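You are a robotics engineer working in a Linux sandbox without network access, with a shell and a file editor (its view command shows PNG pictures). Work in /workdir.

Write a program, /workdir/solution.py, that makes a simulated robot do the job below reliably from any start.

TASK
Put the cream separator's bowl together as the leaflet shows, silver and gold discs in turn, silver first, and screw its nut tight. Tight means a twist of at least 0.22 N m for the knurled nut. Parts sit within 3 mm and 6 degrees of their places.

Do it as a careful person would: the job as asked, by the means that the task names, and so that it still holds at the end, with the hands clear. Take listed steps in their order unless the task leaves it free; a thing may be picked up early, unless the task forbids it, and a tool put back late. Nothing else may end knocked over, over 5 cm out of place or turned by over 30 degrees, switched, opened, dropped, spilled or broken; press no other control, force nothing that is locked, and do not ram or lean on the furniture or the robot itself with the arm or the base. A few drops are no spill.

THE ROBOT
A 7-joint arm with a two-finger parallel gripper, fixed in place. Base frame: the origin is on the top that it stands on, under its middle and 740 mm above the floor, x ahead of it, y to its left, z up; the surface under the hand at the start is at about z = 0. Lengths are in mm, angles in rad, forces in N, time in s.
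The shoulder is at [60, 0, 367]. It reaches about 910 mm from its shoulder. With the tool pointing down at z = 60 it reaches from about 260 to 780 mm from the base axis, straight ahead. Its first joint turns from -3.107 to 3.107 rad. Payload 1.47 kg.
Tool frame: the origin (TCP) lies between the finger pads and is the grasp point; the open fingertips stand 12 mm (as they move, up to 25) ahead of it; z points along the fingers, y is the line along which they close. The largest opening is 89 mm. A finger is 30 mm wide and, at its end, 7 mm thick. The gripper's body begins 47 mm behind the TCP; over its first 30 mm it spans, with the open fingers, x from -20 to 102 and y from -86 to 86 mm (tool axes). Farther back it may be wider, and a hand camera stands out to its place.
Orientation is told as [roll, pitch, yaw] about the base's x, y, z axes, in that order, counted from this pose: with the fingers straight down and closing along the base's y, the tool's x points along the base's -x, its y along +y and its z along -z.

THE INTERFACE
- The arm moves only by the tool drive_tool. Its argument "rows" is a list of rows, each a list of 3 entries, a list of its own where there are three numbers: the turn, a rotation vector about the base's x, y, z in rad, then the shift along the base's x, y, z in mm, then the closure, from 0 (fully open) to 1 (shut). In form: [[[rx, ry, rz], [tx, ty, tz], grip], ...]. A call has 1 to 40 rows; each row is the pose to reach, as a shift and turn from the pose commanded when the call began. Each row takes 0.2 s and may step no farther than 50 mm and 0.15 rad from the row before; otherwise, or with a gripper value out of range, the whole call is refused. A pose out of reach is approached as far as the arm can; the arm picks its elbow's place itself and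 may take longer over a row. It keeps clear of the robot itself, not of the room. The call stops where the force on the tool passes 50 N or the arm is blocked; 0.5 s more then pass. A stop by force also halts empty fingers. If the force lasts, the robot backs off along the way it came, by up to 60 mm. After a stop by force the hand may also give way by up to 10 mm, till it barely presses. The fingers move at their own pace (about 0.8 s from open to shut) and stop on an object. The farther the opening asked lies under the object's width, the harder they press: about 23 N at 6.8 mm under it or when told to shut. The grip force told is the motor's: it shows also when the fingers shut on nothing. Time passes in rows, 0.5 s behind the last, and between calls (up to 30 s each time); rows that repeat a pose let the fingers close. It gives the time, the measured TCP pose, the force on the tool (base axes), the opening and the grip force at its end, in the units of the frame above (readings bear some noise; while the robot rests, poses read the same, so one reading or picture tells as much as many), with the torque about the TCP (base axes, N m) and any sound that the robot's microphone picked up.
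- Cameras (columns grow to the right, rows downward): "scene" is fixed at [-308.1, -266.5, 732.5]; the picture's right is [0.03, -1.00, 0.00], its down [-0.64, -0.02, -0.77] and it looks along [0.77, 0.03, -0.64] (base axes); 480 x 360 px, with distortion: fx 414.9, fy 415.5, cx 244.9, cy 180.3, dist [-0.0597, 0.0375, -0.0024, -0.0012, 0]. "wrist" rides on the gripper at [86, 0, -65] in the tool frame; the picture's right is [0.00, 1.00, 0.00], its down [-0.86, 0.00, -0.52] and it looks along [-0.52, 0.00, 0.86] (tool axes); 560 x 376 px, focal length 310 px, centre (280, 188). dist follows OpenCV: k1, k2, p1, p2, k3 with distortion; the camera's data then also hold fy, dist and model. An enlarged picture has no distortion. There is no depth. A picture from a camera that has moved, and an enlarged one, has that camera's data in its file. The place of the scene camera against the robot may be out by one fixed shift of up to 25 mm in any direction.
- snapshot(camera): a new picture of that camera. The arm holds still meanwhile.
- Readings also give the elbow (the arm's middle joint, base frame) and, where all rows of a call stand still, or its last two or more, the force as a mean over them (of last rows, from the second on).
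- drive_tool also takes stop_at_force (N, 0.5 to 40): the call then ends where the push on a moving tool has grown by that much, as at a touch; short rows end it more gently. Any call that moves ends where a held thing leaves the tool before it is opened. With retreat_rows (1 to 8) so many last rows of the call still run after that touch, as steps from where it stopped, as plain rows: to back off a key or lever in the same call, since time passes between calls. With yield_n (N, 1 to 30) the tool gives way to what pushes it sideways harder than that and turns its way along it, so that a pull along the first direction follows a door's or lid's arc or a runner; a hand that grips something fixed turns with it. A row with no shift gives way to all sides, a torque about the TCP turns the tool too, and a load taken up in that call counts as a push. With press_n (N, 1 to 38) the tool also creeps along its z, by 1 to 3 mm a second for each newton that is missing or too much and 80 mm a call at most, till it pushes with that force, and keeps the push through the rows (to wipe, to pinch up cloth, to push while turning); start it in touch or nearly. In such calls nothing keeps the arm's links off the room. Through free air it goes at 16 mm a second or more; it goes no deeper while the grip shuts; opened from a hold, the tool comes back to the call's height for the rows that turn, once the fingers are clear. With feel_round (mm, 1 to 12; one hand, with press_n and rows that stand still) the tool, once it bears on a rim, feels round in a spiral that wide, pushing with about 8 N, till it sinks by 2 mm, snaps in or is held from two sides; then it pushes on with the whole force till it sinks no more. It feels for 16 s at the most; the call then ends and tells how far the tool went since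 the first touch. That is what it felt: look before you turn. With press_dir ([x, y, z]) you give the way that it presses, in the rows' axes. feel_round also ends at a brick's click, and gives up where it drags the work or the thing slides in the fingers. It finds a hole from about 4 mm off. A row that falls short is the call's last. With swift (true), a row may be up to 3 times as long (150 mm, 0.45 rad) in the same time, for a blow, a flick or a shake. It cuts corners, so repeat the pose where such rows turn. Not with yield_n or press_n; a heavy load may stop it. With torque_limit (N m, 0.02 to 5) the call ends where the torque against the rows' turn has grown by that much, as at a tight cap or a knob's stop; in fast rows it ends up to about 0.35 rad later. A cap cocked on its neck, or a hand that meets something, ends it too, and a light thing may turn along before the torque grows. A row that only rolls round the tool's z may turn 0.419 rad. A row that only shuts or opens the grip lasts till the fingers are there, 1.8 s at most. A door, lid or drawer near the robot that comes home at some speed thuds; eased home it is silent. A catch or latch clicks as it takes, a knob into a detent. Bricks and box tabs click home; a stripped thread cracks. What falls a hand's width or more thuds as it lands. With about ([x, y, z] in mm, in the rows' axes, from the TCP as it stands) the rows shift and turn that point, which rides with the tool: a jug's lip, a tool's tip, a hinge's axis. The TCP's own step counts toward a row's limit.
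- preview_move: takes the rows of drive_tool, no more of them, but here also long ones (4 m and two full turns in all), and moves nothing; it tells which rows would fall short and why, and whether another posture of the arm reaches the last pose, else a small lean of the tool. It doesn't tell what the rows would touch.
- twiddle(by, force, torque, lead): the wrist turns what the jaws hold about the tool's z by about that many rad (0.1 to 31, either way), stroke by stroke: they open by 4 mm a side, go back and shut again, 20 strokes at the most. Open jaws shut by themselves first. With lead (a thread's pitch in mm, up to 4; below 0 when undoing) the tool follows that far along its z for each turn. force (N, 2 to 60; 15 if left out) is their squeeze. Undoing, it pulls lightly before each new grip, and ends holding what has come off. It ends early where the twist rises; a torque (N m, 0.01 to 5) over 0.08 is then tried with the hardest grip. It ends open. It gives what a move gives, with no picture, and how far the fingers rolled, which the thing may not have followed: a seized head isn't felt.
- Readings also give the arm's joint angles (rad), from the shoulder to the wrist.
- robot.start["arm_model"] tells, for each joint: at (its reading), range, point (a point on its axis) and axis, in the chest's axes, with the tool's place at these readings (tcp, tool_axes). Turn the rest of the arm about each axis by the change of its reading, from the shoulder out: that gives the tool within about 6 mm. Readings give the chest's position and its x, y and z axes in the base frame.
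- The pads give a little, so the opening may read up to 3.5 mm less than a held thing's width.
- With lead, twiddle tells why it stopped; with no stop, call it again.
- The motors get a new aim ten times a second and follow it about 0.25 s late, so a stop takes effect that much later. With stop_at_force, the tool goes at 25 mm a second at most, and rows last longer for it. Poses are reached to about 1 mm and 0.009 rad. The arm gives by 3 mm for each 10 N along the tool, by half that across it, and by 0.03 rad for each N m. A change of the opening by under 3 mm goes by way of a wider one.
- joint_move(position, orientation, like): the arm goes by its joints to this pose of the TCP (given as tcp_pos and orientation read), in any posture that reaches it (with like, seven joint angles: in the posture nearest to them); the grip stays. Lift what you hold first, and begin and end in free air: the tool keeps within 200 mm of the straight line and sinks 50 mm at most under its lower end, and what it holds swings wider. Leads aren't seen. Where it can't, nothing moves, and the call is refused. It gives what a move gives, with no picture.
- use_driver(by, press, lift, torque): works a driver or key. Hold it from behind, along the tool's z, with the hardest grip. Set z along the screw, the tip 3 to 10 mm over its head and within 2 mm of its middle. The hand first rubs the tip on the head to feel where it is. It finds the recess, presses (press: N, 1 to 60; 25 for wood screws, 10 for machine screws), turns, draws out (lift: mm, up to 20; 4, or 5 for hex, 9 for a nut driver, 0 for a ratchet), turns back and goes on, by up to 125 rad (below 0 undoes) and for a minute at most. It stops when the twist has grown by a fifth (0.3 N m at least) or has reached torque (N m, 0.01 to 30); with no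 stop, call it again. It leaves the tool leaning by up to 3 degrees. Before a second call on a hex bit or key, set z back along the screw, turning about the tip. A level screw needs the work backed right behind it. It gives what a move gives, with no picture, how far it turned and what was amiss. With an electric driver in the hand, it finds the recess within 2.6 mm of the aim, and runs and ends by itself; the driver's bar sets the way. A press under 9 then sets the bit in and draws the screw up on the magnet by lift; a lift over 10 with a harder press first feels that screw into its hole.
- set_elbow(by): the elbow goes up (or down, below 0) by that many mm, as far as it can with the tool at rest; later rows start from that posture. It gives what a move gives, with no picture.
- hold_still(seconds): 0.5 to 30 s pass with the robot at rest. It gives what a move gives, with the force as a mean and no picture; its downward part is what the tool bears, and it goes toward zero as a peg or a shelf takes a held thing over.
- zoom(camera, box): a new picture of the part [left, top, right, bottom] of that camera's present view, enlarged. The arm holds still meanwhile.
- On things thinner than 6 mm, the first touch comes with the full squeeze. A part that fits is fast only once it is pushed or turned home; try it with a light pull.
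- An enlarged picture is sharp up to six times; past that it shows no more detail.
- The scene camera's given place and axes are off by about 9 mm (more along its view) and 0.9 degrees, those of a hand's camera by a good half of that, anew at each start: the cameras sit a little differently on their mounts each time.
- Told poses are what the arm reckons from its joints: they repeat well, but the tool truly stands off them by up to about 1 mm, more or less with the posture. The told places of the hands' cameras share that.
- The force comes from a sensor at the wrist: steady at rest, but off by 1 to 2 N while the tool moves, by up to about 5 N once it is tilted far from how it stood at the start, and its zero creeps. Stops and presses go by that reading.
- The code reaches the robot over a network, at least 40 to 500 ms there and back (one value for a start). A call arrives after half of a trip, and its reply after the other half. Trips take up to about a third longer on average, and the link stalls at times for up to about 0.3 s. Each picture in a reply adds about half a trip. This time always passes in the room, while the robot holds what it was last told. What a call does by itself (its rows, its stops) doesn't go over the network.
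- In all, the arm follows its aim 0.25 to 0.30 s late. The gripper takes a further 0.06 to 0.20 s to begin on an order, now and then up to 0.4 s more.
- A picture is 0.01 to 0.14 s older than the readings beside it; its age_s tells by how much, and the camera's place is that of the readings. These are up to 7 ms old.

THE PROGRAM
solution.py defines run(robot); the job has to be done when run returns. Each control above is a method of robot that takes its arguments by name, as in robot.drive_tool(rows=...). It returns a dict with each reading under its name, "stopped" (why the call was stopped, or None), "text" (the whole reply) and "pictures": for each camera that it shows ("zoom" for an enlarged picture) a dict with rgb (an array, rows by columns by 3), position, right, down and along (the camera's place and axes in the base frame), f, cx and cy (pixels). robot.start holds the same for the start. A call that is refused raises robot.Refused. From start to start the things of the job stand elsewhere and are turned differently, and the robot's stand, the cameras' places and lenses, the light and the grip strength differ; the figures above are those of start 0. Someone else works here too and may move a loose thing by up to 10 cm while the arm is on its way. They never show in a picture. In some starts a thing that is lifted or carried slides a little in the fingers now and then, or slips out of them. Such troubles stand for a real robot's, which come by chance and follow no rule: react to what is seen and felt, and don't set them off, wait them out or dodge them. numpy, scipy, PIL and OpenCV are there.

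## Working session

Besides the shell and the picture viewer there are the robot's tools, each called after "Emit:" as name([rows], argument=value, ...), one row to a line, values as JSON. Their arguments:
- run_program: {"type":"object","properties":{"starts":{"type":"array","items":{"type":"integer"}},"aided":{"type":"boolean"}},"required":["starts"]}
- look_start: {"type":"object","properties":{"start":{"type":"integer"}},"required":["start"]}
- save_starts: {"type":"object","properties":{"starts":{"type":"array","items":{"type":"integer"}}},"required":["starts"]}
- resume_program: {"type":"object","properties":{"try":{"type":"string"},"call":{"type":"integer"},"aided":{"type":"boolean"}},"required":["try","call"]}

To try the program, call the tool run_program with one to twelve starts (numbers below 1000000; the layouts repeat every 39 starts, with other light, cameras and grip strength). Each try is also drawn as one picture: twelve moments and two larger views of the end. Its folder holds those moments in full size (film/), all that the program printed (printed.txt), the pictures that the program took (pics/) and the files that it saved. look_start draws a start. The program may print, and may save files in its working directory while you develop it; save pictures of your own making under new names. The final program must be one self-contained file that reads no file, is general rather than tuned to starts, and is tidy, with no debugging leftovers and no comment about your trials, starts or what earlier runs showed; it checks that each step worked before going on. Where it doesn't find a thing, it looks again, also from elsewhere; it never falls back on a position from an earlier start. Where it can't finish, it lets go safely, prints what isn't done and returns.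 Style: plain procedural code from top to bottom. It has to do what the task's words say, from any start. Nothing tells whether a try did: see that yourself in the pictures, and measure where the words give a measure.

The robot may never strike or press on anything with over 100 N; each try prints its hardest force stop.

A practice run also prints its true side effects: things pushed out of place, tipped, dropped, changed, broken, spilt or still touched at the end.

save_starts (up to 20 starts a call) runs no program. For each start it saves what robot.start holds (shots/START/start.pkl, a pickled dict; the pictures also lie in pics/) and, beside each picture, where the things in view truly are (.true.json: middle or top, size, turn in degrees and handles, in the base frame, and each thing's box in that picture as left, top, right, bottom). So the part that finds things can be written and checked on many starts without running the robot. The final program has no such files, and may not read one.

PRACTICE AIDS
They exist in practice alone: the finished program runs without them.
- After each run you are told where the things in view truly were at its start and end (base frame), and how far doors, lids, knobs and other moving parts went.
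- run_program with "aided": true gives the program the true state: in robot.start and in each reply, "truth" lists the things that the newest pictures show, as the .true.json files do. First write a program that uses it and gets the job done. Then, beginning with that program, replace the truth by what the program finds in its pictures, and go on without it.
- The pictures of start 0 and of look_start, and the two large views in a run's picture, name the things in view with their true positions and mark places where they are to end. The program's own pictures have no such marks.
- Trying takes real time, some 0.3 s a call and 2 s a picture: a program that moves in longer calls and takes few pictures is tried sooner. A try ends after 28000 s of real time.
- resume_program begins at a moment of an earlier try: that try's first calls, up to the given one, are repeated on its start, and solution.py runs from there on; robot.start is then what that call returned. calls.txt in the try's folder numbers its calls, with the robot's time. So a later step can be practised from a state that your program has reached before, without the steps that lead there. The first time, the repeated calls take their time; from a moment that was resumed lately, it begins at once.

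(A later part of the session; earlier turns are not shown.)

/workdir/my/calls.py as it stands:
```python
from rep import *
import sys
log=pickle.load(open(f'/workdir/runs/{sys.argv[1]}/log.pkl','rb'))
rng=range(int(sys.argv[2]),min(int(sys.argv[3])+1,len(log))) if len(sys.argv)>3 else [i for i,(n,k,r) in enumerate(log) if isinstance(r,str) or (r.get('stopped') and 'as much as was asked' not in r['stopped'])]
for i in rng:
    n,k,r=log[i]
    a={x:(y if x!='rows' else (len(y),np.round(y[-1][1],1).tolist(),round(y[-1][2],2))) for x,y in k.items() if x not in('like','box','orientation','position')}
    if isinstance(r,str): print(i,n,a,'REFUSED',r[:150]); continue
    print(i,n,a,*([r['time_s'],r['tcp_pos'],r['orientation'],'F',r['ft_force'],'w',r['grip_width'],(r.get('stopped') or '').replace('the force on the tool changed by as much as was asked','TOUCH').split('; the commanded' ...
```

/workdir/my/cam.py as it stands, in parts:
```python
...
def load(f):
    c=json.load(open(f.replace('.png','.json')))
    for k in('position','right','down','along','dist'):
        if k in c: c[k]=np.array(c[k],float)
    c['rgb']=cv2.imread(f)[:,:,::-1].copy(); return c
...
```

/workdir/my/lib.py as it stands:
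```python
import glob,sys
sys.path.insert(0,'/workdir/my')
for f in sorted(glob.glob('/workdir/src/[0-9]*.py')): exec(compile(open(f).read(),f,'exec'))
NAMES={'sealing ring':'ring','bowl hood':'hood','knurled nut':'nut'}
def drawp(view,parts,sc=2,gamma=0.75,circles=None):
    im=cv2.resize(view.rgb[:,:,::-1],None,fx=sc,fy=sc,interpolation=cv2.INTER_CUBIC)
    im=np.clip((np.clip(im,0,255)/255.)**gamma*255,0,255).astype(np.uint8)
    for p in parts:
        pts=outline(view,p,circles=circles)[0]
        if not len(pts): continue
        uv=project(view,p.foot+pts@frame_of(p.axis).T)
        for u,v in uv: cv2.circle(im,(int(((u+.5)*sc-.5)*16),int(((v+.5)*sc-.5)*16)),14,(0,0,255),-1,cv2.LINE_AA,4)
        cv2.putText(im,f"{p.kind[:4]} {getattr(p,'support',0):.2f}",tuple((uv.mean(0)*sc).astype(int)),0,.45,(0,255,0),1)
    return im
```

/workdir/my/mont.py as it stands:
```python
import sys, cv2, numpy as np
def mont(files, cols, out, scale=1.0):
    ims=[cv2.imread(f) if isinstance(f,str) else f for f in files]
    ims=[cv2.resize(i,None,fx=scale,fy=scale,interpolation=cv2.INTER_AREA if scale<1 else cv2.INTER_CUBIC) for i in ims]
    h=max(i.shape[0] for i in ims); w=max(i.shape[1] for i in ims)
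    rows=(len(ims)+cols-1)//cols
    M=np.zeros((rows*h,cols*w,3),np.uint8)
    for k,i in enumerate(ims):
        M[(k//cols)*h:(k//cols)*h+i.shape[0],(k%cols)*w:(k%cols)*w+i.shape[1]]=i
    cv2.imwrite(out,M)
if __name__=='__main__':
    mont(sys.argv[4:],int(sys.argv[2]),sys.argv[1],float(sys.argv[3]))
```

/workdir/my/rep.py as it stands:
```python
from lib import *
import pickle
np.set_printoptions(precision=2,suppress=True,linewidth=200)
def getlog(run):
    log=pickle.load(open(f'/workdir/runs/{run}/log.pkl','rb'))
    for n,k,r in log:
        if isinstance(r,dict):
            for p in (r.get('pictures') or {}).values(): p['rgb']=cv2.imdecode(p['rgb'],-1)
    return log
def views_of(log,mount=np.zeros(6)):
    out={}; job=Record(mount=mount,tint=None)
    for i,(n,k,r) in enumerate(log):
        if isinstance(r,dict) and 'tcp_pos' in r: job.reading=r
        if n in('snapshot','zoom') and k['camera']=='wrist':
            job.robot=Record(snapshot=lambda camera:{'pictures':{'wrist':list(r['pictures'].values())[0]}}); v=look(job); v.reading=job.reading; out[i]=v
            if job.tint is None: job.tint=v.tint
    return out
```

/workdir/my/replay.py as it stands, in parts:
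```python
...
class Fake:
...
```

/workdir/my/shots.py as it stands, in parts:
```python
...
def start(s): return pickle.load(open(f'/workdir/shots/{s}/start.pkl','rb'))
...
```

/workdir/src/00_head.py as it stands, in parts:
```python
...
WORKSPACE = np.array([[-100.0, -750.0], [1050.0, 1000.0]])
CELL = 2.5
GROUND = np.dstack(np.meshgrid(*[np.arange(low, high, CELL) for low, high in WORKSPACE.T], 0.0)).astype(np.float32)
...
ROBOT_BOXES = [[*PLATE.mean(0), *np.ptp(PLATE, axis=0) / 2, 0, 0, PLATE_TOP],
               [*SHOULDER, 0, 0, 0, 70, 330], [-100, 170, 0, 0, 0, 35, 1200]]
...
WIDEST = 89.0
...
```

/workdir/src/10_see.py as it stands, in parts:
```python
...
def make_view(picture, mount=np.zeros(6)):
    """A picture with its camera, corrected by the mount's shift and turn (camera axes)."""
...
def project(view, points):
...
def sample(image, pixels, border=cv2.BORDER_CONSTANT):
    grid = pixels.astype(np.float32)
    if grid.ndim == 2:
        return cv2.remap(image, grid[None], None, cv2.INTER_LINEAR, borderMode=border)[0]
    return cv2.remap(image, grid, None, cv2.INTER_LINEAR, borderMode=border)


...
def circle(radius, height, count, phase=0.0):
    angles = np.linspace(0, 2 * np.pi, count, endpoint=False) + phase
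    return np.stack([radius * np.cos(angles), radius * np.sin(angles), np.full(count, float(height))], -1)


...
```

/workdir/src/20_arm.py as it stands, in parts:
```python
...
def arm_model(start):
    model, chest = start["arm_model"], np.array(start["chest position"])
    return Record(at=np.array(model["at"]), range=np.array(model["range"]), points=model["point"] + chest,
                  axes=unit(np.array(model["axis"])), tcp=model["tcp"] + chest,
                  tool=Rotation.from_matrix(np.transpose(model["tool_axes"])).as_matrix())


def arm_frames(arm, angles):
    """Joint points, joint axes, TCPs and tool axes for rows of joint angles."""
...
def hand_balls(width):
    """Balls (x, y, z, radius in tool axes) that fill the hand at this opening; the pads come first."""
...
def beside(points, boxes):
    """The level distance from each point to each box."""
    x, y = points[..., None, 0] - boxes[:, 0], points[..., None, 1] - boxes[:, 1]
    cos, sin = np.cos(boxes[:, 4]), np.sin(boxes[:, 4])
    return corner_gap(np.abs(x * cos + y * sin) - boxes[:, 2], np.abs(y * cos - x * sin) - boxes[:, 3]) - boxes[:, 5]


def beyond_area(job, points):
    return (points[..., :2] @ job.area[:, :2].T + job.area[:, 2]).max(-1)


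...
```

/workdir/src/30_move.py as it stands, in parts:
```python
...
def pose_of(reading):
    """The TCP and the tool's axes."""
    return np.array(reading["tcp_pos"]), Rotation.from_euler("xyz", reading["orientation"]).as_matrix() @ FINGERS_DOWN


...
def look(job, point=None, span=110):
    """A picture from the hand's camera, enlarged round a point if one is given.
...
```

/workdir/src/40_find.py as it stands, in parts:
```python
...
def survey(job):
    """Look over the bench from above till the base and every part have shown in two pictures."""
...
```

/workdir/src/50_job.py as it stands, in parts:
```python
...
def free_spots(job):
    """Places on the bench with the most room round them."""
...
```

```bash
cd /workdir/my; head -24 ../runs/015_start14/out.txt | sed 's/array//g; s/  */ /g' | cut -c1-130; python3 calls.py 015_start14 36 46; echo; python3 calls.py 015_start13 313 321;  python3 calls.py 015_start13 331 337; python3 calls.py 015_start13 382 388; echo;  python3 calls.py 015_start12 73 78; grep -A40 "^\[611\]" ../runs/015_start13/out.txt | grep "DROP\|exam\|pick\|set down" | sed 's/array//g; s/  */ /g' | cut -c1-130
```

```text
[14] mount [ 4.5 0.3 2.4 -3. 2.6 2.9] base [394.8 155. -0. ] 15 30.4
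[17] pick ring at [472.9 -44.9 12. ] cost 7.3 depth 0.0 grasp (2, -8, 6, 0.66) z [ 0.61 0. -0.79]
[20] close [0.6 1.3 0. ] 0.62 shown 0.73
[22] short 0.4 width 6.5 F [-0.8, -0.2, 2.1]
[24] DROP ring arc_to 1 10
[26] LEFT ring [395. 222. 142.] 0.0 None
[35] examine ring [395. 222. 31.] None
[43] examine ring [548. 14. 31.] (([569.3, -14.3, 2.9]), ([-0., -0., -1.]), 0.73)
[47] detour [502. -22. 218.] 0.8 [6.9]
[50] examine ring [569. -14. 20.] (([569.2, -14.3, 2.7]), ([-0.01, 0. , -1. ]), 0.75)
[53] pick ring at [569.2 -14.3 0. ] cost 14.0 depth 0.0 grasp (2, 0, 1.2, 0.0) z [ 0. 0. -1.]
[56] close [-1.1 -1.1 0. ] 0.67 shown 0.90
[58] short 0.9 width 8.1 F [-0.1, 0.2, -0.1]
[67] examine ring [569. -14. 31.] (([566.5, -12.7, 2.6]), ([ 0.01, -0. , -1. ]), 0.77)
[70] pick ring at [566.5 -12.7 0. ] cost 15.7 depth 0.0 grasp (2, 0, 1.2, 0.0) z [ 0. 0. -1.]
[73] close [ 0.5 -1.8 0. ] 0.69 shown 0.90
[75] short 0.8 width 8.4 F [-0.3, 0.1, 0.5]
[84] examine ring [566. -13. 31.] (([564.4, -12.8, 2.8]), ([-0. , -0.01, -1. ]), 0.74)
[87] pick ring at [564.4 -12.8 0. ] cost 16.8 depth 0.0 grasp (2, 0, 1.2, 0.0) z [ 0. 0. -1.]
[90] close [0.4 0.9 0. ] 0.79 shown 0.89
[92] short 0.7 width 8.4 F [-0.1, -0.1, 0.1]
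[101] examine ring [564. -13. 31.] (([562.7, -9.4, 3.1]), ([ 0., -0., 1.]), 0.79)
[104] pick ring at [562.7 -9.4 0. ] cost 18.4 depth 0.0 grasp (2, 0, 1.2, 0.0) z [ 0. 0. -1.]
[107] close [ 0.8 -0.7 0. ] 0.70 shown 0.90
36 joint_move {} 78.1 [414.2, 186.0, 400.7] [0.002, 0.543, -1.07] F [-0.3, 0.5, -1.2] w 88.7  
37 snapshot {'camera': 'wrist'} 
38 joint_move {} 79.8 [526.9, 57.8, 227.9] [-0.004, 0.105, -1.107] F [-0.2, 0.4, -0.2] w 88.7  
39 zoom {'camera': 'wrist'} 
40 joint_move {} 83.0 [596.9, 19.7, 228.5] [0.002, 0.099, -3.026] F [-0.2, 0.0, -0.1] w 88.7  
41 zoom {'camera': 'wrist'} 
42 joint_move {} 86.3 [529.4, -30.2, 228.4] [0.0, 0.103, 1.161] F [0.0, 0.0, 0.3] w 88.7  
43 zoom {'camera': 'wrist'} 
44 joint_move {} 96.2 [550.0, 30.9, 218.2] [-0.003, 0.101, -1.161] F [0.0, 0.2, -0.4] w 88.7  
45 zoom {'camera': 'wrist'} 
46 joint_move {} 98.9 [613.8, 4.7, 218.6] [-0.004, 0.099, -2.735] F [-0.1, 0.1, -0.3] w 88.7  

313 snapshot {'camera': 'wrist'} 
314 drive_tool {'rows': (4, [0.6, -0.1, -70.2], 0.15)} 679.0 [-14.8, 465.1, 142.3] [-0.002, 0.005, -1.496] F [-0.1, 0.1, 0.4] w 75.7  
315 drive_tool {'rows': (18, [-0.8, 0.6, -80.1], 0.15), 'stop_at_force': 6} 683.3 [-15.5, 465.9, 62.2] [0.004, -0.003, -1.496] F [0.3, 0.3, 0.5] w 75.7  
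316 snapshot {'camera': 'wrist'} 
317 drive_tool {'rows': (11, [-0.1, -0.4, -42.0], 0.15), 'stop_at_force': 4} 686.6 [-16.1, 465.4, 20.9] [-0.009, 0.0, -1.496] F [0.4, 0.2, 0.3] w 75.7  
318 drive_tool {'rows': (2, [0.0, 0.0, 0.0], 1.0)} 688.7 [-15.0, 468.3, 26.0] [-0.011, 0.009, -1.505] F [2.1, -0.6, 11.1] w 54.9  
319 drive_tool {'rows': (2, [0.0, 0.0, 0.0], 0.15)} 690.8 [-15.0, 468.2, 25.9] [-0.012, 0.007, -1.501] F [0.2, 0.1, 0.2] w 76.4  
320 drive_tool {'rows': (6, [0.0, 0.0, 187.3], 0.15)} 692.8 [-15.9, 465.7, 208.4] [-0.007, 0.002, -1.501] F [0.1, 0.2, 0.4] w 76.4  
321 drive_tool {'rows': (2, [0.0, 0.0, 0.0], 0.0)} 694.4 [-15.9, 465.7, 208.2] [-0.007, 0.0, -1.501] F [0.4, 0.3, 0.0] w 88.8  
331 drive_tool {'rows': (4, [-0.6, -0.1, -70.3], 0.15)} 716.5 [-15.6, 469.1, 142.1] [0.0, 0.003, -2.025] F [0.1, 0.3, 0.2] w 76.0  
332 drive_tool {'rows': (17, [0.9, 0.5, -79.9], 0.15), 'stop_at_force': 6} 720.6 [-14.6, 469.9, 62.6] [-0.002, 0.003, -2.025] F [0.0, 0.1, 0.3] w 76.0  
333 snapshot {'camera': 'wrist'} 
334 drive_tool {'rows': (11, [-1.0, -0.3, -42.4], 0.15), 'stop_at_force': 4} 723.9 [-15.8, 469.8, 20.2] [0.007, 0.0, -2.026] F [-0.1, 0.2, 0.2] w 76.0  
335 drive_tool {'rows': (2, [0.0, 0.0, 0.0], 1.0)} 726.0 [-15.2, 471.8, 25.7] [-0.01, 0.005, -2.019] F [0.1, -2.3, 11.4] w 55.2  
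336 drive_tool {'rows': (2, [0.0, 0.0, 0.0], 0.15)} 728.6 [-14.4, 472.1, 29.4] [-0.018, 0.005, -2.018] F [0.1, 0.0, 0.1] w 75.7  
337 drive_tool {'rows': (6, [0.0, 0.0, 183.9], 0.15)} 730.6 [-14.9, 469.2, 204.3] [0.002, -0.003, -2.026] F [-0.2, 0.1, 0.3] w 75.7  
382 drive_tool {'rows': (4, [0.1, 0.0, -70.4], 0.15)} 829.5 [-21.0, 488.7, 142.7] [-0.002, 0.004, -3.06] F [-0.1, -0.1, -0.1] w 76.0  
383 drive_tool {'rows': (18, [0.3, 0.2, -80.5], 0.15), 'stop_at_force': 6} 833.9 [-20.2, 488.8, 61.9] [0.003, -0.003, -3.068] F [0.1, -0.1, 0.1] w 76.0  
384 snapshot {'camera': 'wrist'} 
385 drive_tool {'rows': (11, [-1.5, 0.1, -41.7], 0.15), 'stop_at_force': 4} 837.2 [-21.5, 489.4, 20.3] [-0.002, 0.003, -3.059] F [-0.2, -0.1, 0.1] w 76.0  
386 drive_tool {'rows': (2, [0.0, 0.0, 0.0], 1.0)} 839.0 [-21.5, 490.0, 22.1] [-0.002, 0.002, -3.059] F [0.5, 0.7, 3.5] w 58.0  
387 drive_tool {'rows': (7, [0.0, 0.0, 25.0], 1.0), 'stop_at_force': 12} 841.1 [-21.8, 489.1, 44.7] [-0.002, 0.002, -3.059] F [0.0, -0.2, -0.4] w 58.0  
388 drive_tool {'rows': (7, [0.3, 0.9, 119.4], 1.0)} 843.3 [-21.3, 490.4, 165.0] [-0.002, 0.002, -3.059] F [0.0, 0.0, -0.4] w 58.0  

73 drive_tool {'rows': (7, [0.0, 0.2, 116.7], 1.0)} 159.7 [456.1, 41.7, 179.3] [-0.478, -0.108, 2.456] F [-0.1, 0.3, 0.0] w 51.5  
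74 drive_tool {'rows': (4, [0.0, 0.0, 84.4], 1.0)} 161.7 [456.7, 41.9, 263.9] [-0.48, -0.108, 2.456] F [0.0, -0.1, -0.8] w 51.5  
75 joint_move {} 166.4 [386.0, -33.7, 250.1] [-0.094, 1.009, -1.539] F [0.0, 0.0, 0.2] w 51.5 the arm was blocked (hand on something outside) 
76 snapshot {'camera': 'wrist'} 
77 drive_tool {'rows': (8, [2.0, -24.5, -182.6], 1.0)} 167.8 [384.0, -41.0, 235.1] [-0.072, 1.049, -1.459] F [-0.6, -0.2, -0.3] w 51.5 stopped in row 3: the force on the tool passed its limit at 50 N (the readings are from after the stop) 
78 drive_tool {'rows': (5, [0.5, -4.3, -7.9], 1.0), 'stop_at_force': 12} 169.5 [383.4, -42.9, 228.5] [-0.073, 1.049, -1.457] F [-0.2, 0.1, -0.4] w 51.5 stopped in row 5: the arm was blocked (hand on something outside) 
[611] pick necked disc at [392.1 -5.7 0. ] cost 2.4 depth 0.0 grasp (30, -4, 7, 0.66) z [ 0.61 0. -0.79]
[617] DROP necked disc arc_to 9 13
[628] examine necked disc [176. 276. 27.] None
[636] examine necked disc [284. 263. 27.] (([273.9, 266.1, 49.4]), ([-0.02, 0.12, -0.99]), 0.65)
[639] pick necked disc at [274.2 263.9 66.3] cost 24.8 depth 0.0 grasp (1, 10, 3, 2.1) z [-0.83 -0.12 -0.54]
[653] examine necked disc [274. 266. 27.] (([273.8, 266.9, 47.8]), ([ 0.32, -0.02, -0.95]), 0.67)
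[656] pick necked disc at [268.3 267.3 63.9] cost 18.5 depth 0.0 grasp (1, -7, 6, 2.1) z [-0.65 0.05 -0.75]
[668] set down at [-40. 450. 0.] cost 13.5 z [ 0.89 0. -0.45] axis [-0.9 -0.28 0.33]
[680] examine necked disc [-32. 453. 27.] (([ -2.8, 454.4, 18.6]), ([-0., 0., 1.]), 0.87)
[683] pick necked disc at [ -3. 454.8 -0. ] cost 1.4 depth 0.0 grasp (30, -4, 7, 0.66) z [ 0.61 0. -0.79]
[702] pick hood at [327.6 277.7 -0. ] cost 1.4 depth 0.0 grasp (76.5, -4, 7, 0.66) z [ 0.61 0. -0.79]
[713] examine hood [328. 278. 47.] (([324.1, 281.8, 42. ]), ([-0.01, 0.01, 1. ]), 0.71)
[716] pick hood at [324.4 281.5 0. ] cost 1.4 depth 0.0 grasp (76.5, -4, 7, 0.66) z [ 0.61 0. -0.79]
[734] pick nut at [471. 542.2 0. ] cost 1.3 depth 0.0 grasp (9, 0, 5.5, 0.0) z [ 0. 0. -1.]
[745] examine nut [471. 542. 24.] (([470. , 541.9, 9.2]), ([ 0. , -0.02, -1. ]), 0.93)
```

```bash
cd /workdir/my; cat > rj.py <<'E'
from replay import *
from mont import mont
import lib
def surveyed(run):
    log=getlog(run); f=Fake(log)
    job = Record(robot=f, reading=f.start, opening=WIDEST, arm=arm_model(f.start), mount=np.zeros(6),tint=None, parts=[], bowl=[], places=[], pegs=[], fixtures=list(ROBOT_BOXES), rest=[],leaflet=np.full(GROUND.shape[:2], 400, np.float32), tight=False, failed=[])
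    views=[]; ld=lib.look_down
    def look_down2(job,*a):
        i=[k for k in range(f.i+1,len(log)) if log[k][0]=='snapshot'][0]
        job.reading=log[i-1][2]; f.i=i-1; views.append(look(job)); return views[-1]
    lib.look_down=look_down2
    try: lib.survey(job)
    finally: lib.look_down=ld
    return log,job,views
def plan(job,views,pts=(),sc=1.0):
    tot=0;n=0
    for v in views:
        uv=project(v,GROUND); c=sample(v.clear,uv)[...,None]>.99; tot=tot+sample(v.rgb,uv)*c; n=n+c
    im=np.clip((tot/np.maximum(n,1))[:,:,::-1]*1.2,0,255).astype(np.uint8)
    im[abs(job.leaflet)<3]=(0,0,255); im[(abs(beside(GROUND,np.array(job.fixtures+job.rest)))<1.5).any(-1)]=(0,255,0); im[abs(beyond_area(job,GROUND))<1.5]=(255,0,255)
    for s in free_spots(job): cv2.circle(im,tuple(((s[:2]-WORKSPACE[0])/CELL).astype(int)),4,(255,255,0),-1)
    for p,r in pts: cv2.circle(im,tuple(((p[:2]-WORKSPACE[0])/CELL).astype(int)),int(r/CELL),(0,255,255),1)
    return im[::-1].copy()
E
python3 - <<'E'
from rj import *
log,job,views=surveyed('015_start12')
r=log[77][2]; P=arm_frames(job.arm,np.array([r['joint angles']]))[0][0]; print(P.round(),r['joint angles'],beyond_area(job,P).round(), np.array(job.places).round()[[0,1,2,-2,-1]])
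tcp,tool=pose_of(r); hb=hand_balls(50); H=tcp+hb[:,:3]@tool.T
im=plan(job,views,[(p,58) for p in P[3:]]+list(zip(H[-4:],hb[-4:,3])))
import os
print(sorted(os.listdir('/workdir/runs/015_start12/film')))
mont([im[130:620],np.asarray(log[0][2]['pictures']['scene']['rgb'])[:,:,2::-1],np.asarray(log[76][2]['pictures']['wrist']['rgb'])[:,:,2::-1]],3,'/tmp/a.png')
E
```

```text
[[  60.    0.  367.]
 [  60.    0.  367.]
 [ 119.  -40.  651.]
 [ 162.  -69.  638.]
 [ 387. -224.  418.]
 [ 387. -224.  418.]
 [ 409. -169.  310.]] [-0.6, 0.248, -0.002, 2.225, 0.653, 1.564, -2.653] [ -0.  -0. -10.  -5.  24.  24.   3.] [[ 548.  459.]
 [ 400.  168.]
 [ 322.  223.]
 [ 208.  385.]
 [ 388. -198.]]
['00_0s.png', '01_31s.png', '02_72s.png', '03_104s.png', '04_140s.png', '05_181s.png', '06_270s.png', '07_340s.png', '08_421s.png', '09_521s.png', '10_719s.png', '11_825s.png']
```

View /tmp/a.png

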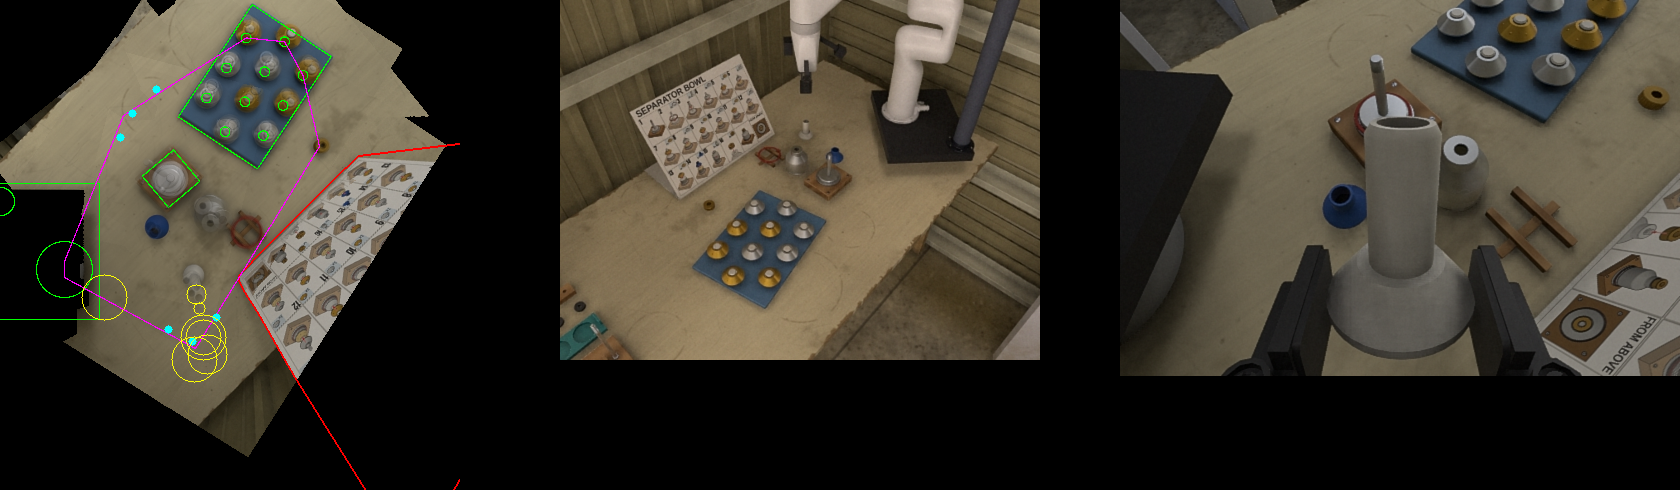

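```bash
cd /workdir; cat > solution.py <<'E'
import cv2, numpy as np
def run(robot):
    s = robot.snapshot(camera="scene")
    cv2.imwrite("scene.png", cv2.resize(np.asarray(s["pictures"]["scene"]["rgb"])[:, :, 2::-1], None, fx=2, fy=2, interpolation=cv2.INTER_CUBIC))
    w = robot.snapshot(camera="wrist")
    for r in (s, w):
        for t in r.get("truth") or []:
            if t["name"] in ("knurled nut",): print(t)
    print(robot.start["text"][-300:])
E
sed -n 74,80p runs/015_start12/calls.txt | cut -c1-150
```

```text
74 161.7 s drive_tool
75 166.4 s joint_move
76 166.6 s snapshot
77 167.8 s drive_tool
78 169.5 s drive_tool
79 171.0 s drive_tool
80 172.6 s drive_tool
```

Emit:
resume_program(try="015_start12", call=78)

```text
start 12: the program ran to its end; ended at 170 s after 2 calls; force stops 1, the hardest at 50 N; side effects: sep feed is still touched; picture: runs/016_start12/film.png
truly, at the start (base frame, mm): silver disc middle [559.0, 495.0, 32.0], turned -123.0 degrees; gold disc middle [513.0, 579.0, 32.0], turned -123.0 degrees; silver disc middle [463.0, 504.0, 32.0], turned -123.0 degrees; gold disc middle [655.0, 486.0, 32.0], turned -123.0 degrees; silver disc middle [556.0, 335.0, 32.0], turned -123.0 degrees; gold disc middle [608.0, 570.0, 32.0], turned -123.0 degrees; silver disc middle [414.0, 428.0, 32.0], turned -123.0 degrees; gold disc middle [510.0, 420.0, 32.0], turned -123.0 degrees; silver disc middle [460.0, 344.0, 32.0], turned -123.0 degrees; gold disc middle [605.0, 411.0, 32.0], turned -123.0 degrees; sealing ring middle [512.0, 99.0, 14.0], turned -135.0 degrees; distributor middle [383.0, -13.0, 31.0], turned -104.0 degrees; necked disc middle [291.0, 107.0, 17.0], turned -123.0 degrees; bowl hood middle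 [422.0, 149.0, 41.0], turned 135.0 degrees; knurled nut middle [697.0, 309.0, 7.0], turned -163.0 degrees; ring rest middle [512.0, 99.0, 6.0], turned -135.0 degrees
truly, at the end (base frame, mm): silver disc middle [559.0, 495.0, 32.0], turned -123.0 degrees; gold disc middle [513.0, 579.0, 32.0], turned -123.0 degrees; silver disc middle [463.0, 504.0, 32.0], turned -123.0 degrees; gold disc middle [655.0, 486.0, 32.0], turned -123.0 degrees; silver disc middle [556.0, 335.0, 32.0], turned -123.0 degrees; gold disc middle [608.0, 570.0, 32.0], turned -123.0 degrees; silver disc middle [414.0, 428.0, 32.0], turned -123.0 degrees; gold disc middle [510.0, 420.0, 32.0], turned -123.0 degrees; silver disc middle [460.0, 344.0, 32.0], turned -123.0 degrees; gold disc middle [605.0, 411.0, 32.0], turned -123.0 degrees; sealing ring middle [325.0, 226.0, 35.0], turned -75.0 degrees; distributor middle [379.0, -12.0, 243.0], turned 5.0 degrees; necked disc middle [291.0, 107.0, 17.0], turned -123.0 degrees; bowl hood middle [422.0, 149.0, 41.0], turned 135.0 degrees; knurled nut middle [697.0, 309.0, 7.0], turned -163.0 degrees; ring rest middle [513.0, 98.0, 6.0], turned -135.0 degrees
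o 33 N
chest position: [0.1, 0.1, 367.2]
chest axes: [[1.0, 0.0, 0.0], [0.0, 1.0, 0.0], [0.0, 0.0, 1.0]]
hardest press of base, trunk or arm so far: 47 N
stops so far: 3, the hardest at 50 N
stopped in row 5: the arm was blocked (hand on something outside); the commanded pose is now the measured one
```

Emit:
resume_program(try="015_start16", call=711, aided=true)

```text
start 16: the program ran to its end; ended at 1430 s after 2 calls; force stops 0; side effects: none; picture: runs/017_start16/film.png
truly, at the start (base frame, mm): silver disc middle [198.0, 650.0, 32.0], turned -91.0 degrees; gold disc middle [114.0, 696.0, 32.0], turned -91.0 degrees; silver disc middle [113.0, 606.0, 32.0], turned -91.0 degrees; gold disc middle [284.0, 694.0, 32.0], turned -91.0 degrees; silver disc middle [282.0, 514.0, 32.0], turned -91.0 degrees; gold disc middle [199.0, 740.0, 32.0], turned -91.0 degrees; silver disc middle [112.0, 516.0, 32.0], turned -91.0 degrees; gold disc middle [197.0, 560.0, 32.0], turned -91.0 degrees; silver disc middle [196.0, 470.0, 32.0], turned -91.0 degrees; gold disc middle [283.0, 604.0, 32.0], turned -91.0 degrees; sealing ring middle [445.0, 380.0, 14.0], turned -90.0 degrees; distributor middle [255.0, 132.0, 31.0], turned 138.0 degrees; necked disc middle [337.0, 244.0, 17.0], turned 62.0 degrees; bowl hood middle [332.0, 344.0, 41.0], turned -90.0 degrees; knurled nut middle [454.0, 268.0, 7.0], turned -153.0 degrees
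truly, at the end (base frame, mm): sealing ring middle [219.0, 340.0, 35.0], turned 46.0 degrees; bowl hood middle [220.0, 340.0, 89.0], turned -129.0 degrees; knurled nut middle [313.0, 308.0, 7.0], turned -100.0 degrees; ring rest middle [444.0, 379.0, 6.0], turned -91.0 degrees; separator leaflet middle [603.0, 475.0, 133.0], turned -90.0 degrees; drying board middle [198.0, 605.0, 22.0], turned -91.0 degrees
{'name': 'knurled nut', 'centre': [313.0, 308.0, 7.0], 'size': [34.0, 32.0, 14.0], 'yaw': -100.0, 'tilt': 180, 'foot_top_z': [0.0, 14.0]}
{'name': 'knurled nut', 'centre': [313.0, 308.0, 7.0], 'size': [34.0, 32.0, 14.0], 'yaw': -100.0, 'tilt': 180, 'foot_top_z': [0.0, 14.0]}
 -0.02, -0.04]
grip_width: 54.8
grasp_force: 0.1
joint angles: [0.852, 0.323, -0.002, 2.569, 0.021, 0.248, 0.59]
elbow: [153.9, 106.8, 628.0]
joints allow a turn about the tool's z of: [3.316, -4.538]
chest position: [-0.1, -0.0, 367.0]
chest axes: [[1.0, 0.0, 0.0], [0.0, 1.0, 0.0], [0.0, 0.0, 1.0]]
```

View /workdir/runs/016_start12/scene.png

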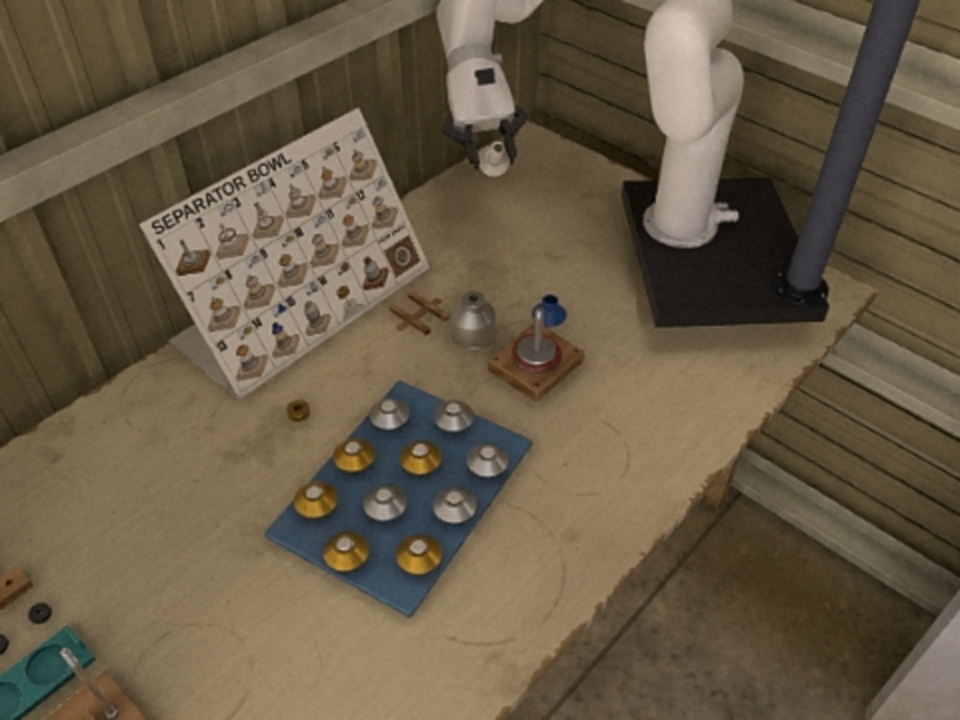

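```bash
cd /workdir; tail -22 runs/016_start12/printed.txt | cut -c1-250; cd my; python3 - <<'E'
from rep import *
log=pickle.load(open('/workdir/runs/015_start12/log.pkl','rb'))
print(log[75][1]); print(log[75][2]['text']); print(log[77][2]['text']); print(log[0][2]['arm_model']['range'])
E
```

```text
o 33 N
chest position: [0.1, 0.1, 367.2]
chest axes: [[1.0, 0.0, 0.0], [0.0, 1.0, 0.0], [0.0, 0.0, 1.0]]
hardest press of base, trunk or arm so far: 47 N
stops so far: 3, the hardest at 50 N
stopped in row 5: the arm was blocked (hand on something outside); the commanded pose is now the measured one
{'position': [386.9150310486106, -56.7730593429382, 252.55866712156495], 'orientation': [0.0, 1.104, -1.3089969389957472], 'like': [-0.6240286934978031, 0.31108686626488624, -6.940879250335054e-16, 2.1053380275649634, 0.6056047430921129, 1.6929474562159579, -2.70508509018763]}
time_s: 166.4
tcp_pos: [386.0, -33.7, 250.1]
orientation: [-0.094, 1.009, -1.539]
ft_force: [0.0, 0.0, 0.2]
moment: [-0.01, -0.04, -0.01]
grip_width: 51.5
grasp_force: 27.9
joint angles: [-0.59, 0.157, 0.0, 2.279, 0.682, 1.534, -2.58]
elbow: [141.0, -54.1, 648.0]
the wrist leant on something, up to 62 N
chest position: [0.1, 0.1, 367.2]
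chest axes: [[1.0, 0.0, 0.0], [0.0, 1.0, 0.0], [0.0, 0.0, 1.0]]
hardest press of base, trunk or arm so far: 47 N
stops so far: 1
stopped: the arm was blocked (hand on something outside); the commanded pose is now the measured one
time_s: 167.8
tcp_pos: [384.0, -41.0, 235.1]
orientation: [-0.072, 1.049, -1.459]
ft_force: [-0.6, -0.2, -0.3]
moment: [0.07, -0.06, -0.09]
grip_width: 51.5
grasp_force: 27.9
joint angles: [-0.6, 0.248, -0.002, 2.225, 0.653, 1.564, -2.653]
elbow: [161.0, -68.9, 638.0]
joints allow a turn about the tool's z of: [5.76, -0.349]
the wrist leant on something, up to 10 N
chest position: [0.1, 0.1, 367.2]
chest axes: [[1.0, 0.0, 0.0], [0.0, 1.0, 0.0], [0.0, 0.0, 1.0]]
hardest press of base, trunk or arm so far: 47 N
stops so far: 2, the hardest at 50 N
stopped in row 3: the force on the tool passed its limit at 50 N (the readings are from after the stop); the commanded pose is now the measured one
[[-3.05433, 3.05433], [-2.02458, 2.05949], [-3.05433, 3.05433], [-0.05236, 3.15905], [-3.05433, 3.05433], [-1.65806, 3.10669], [-3.05433, 3.05433]]
```

```bash
cd /workdir/my; python3 - <<'E'
from rep import *
log=getlog('015_start12'); v=make_view(log[0][2]['pictures']['scene']); print(v.position)
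def ray(px):
    px=np.array(px)/2-.25
    r=least_squares(lambda a:project(v,v.position+100*(np.r_[a,1]@v.axes))-px,[0,0]).x
    return np.r_[r,1]@v.axes
def g(px,z=0):
    r=ray(px); return v.position+r*(z-v.position[2])/r[2]
for n,px in dict(wall1=(0,445),wall2=(170,345),corner=(532,123),wallR=(620,175),edge1=(873,293),edge2=(510,705),leafL=(240,397),leafR=(429,268)).items():
    p=g(px); print(n,p.round(),'x-y',round((p[0]-p[1])/2**.5),'x+y',round((p[0]+p[1])/2**.5))
for n,px in dict(topL=(140,222),topR=(358,110)).items():
    p=g(px,266); print(n,p.round(),'x-y',round((p[0]-p[1])/2**.5))
for n,px in dict(b_back=(0,155),b_fronttop=(0,185),b_frontlow=(0,222),b2_back=(300,28),b2_ft=(300,52),b2_fl=(300,82)).items():
    print(n,[(z,round((g(px,z)[0]-g(px,z)[1])/2**.5)) for z in (280,320,360,400,440)])
print(611/2**.5)
E
```

```text
[ 463.8 1189.6 1031.1]
wall1 [1147.  329.    0.] x-y 578 x+y 1043
wall2 [933. 130.   0.] x-y 568 x+y 752
corner [ 287. -514.    0.] x-y 566 x+y -160
wallR [ 127. -311.    0.] x-y 310 x+y -130
edge1 [-261.   63.    0.] x-y -229 x+y -140
edge2 [418. 754.   0.] x-y -237 x+y 829
leafL [802. 250.   0.] x-y 390 x+y 744
leafR [510. -42.   0.] x-y 390 x+y 331
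topL [903. 154. 266.] x-y 529
topR [ 612. -129.  266.] x-y 524
b_back [(280, 817), (320, 746), (360, 675), (400, 604), (440, 533)]
b_fronttop [(280, 742), (320, 675), (360, 608), (400, 541), (440, 474)]
b_frontlow [(280, 657), (320, 595), (360, 533), (400, 470), (440, 408)]
b2_back [(280, 799), (320, 729), (360, 659), (400, 589), (440, 520)]
b2_ft [(280, 727), (320, 661), (360, 595), (400, 529), (440, 463)]
b2_fl [(280, 644), (320, 583), (360, 521), (400, 459), (440, 398)]
432.0422433049805
```

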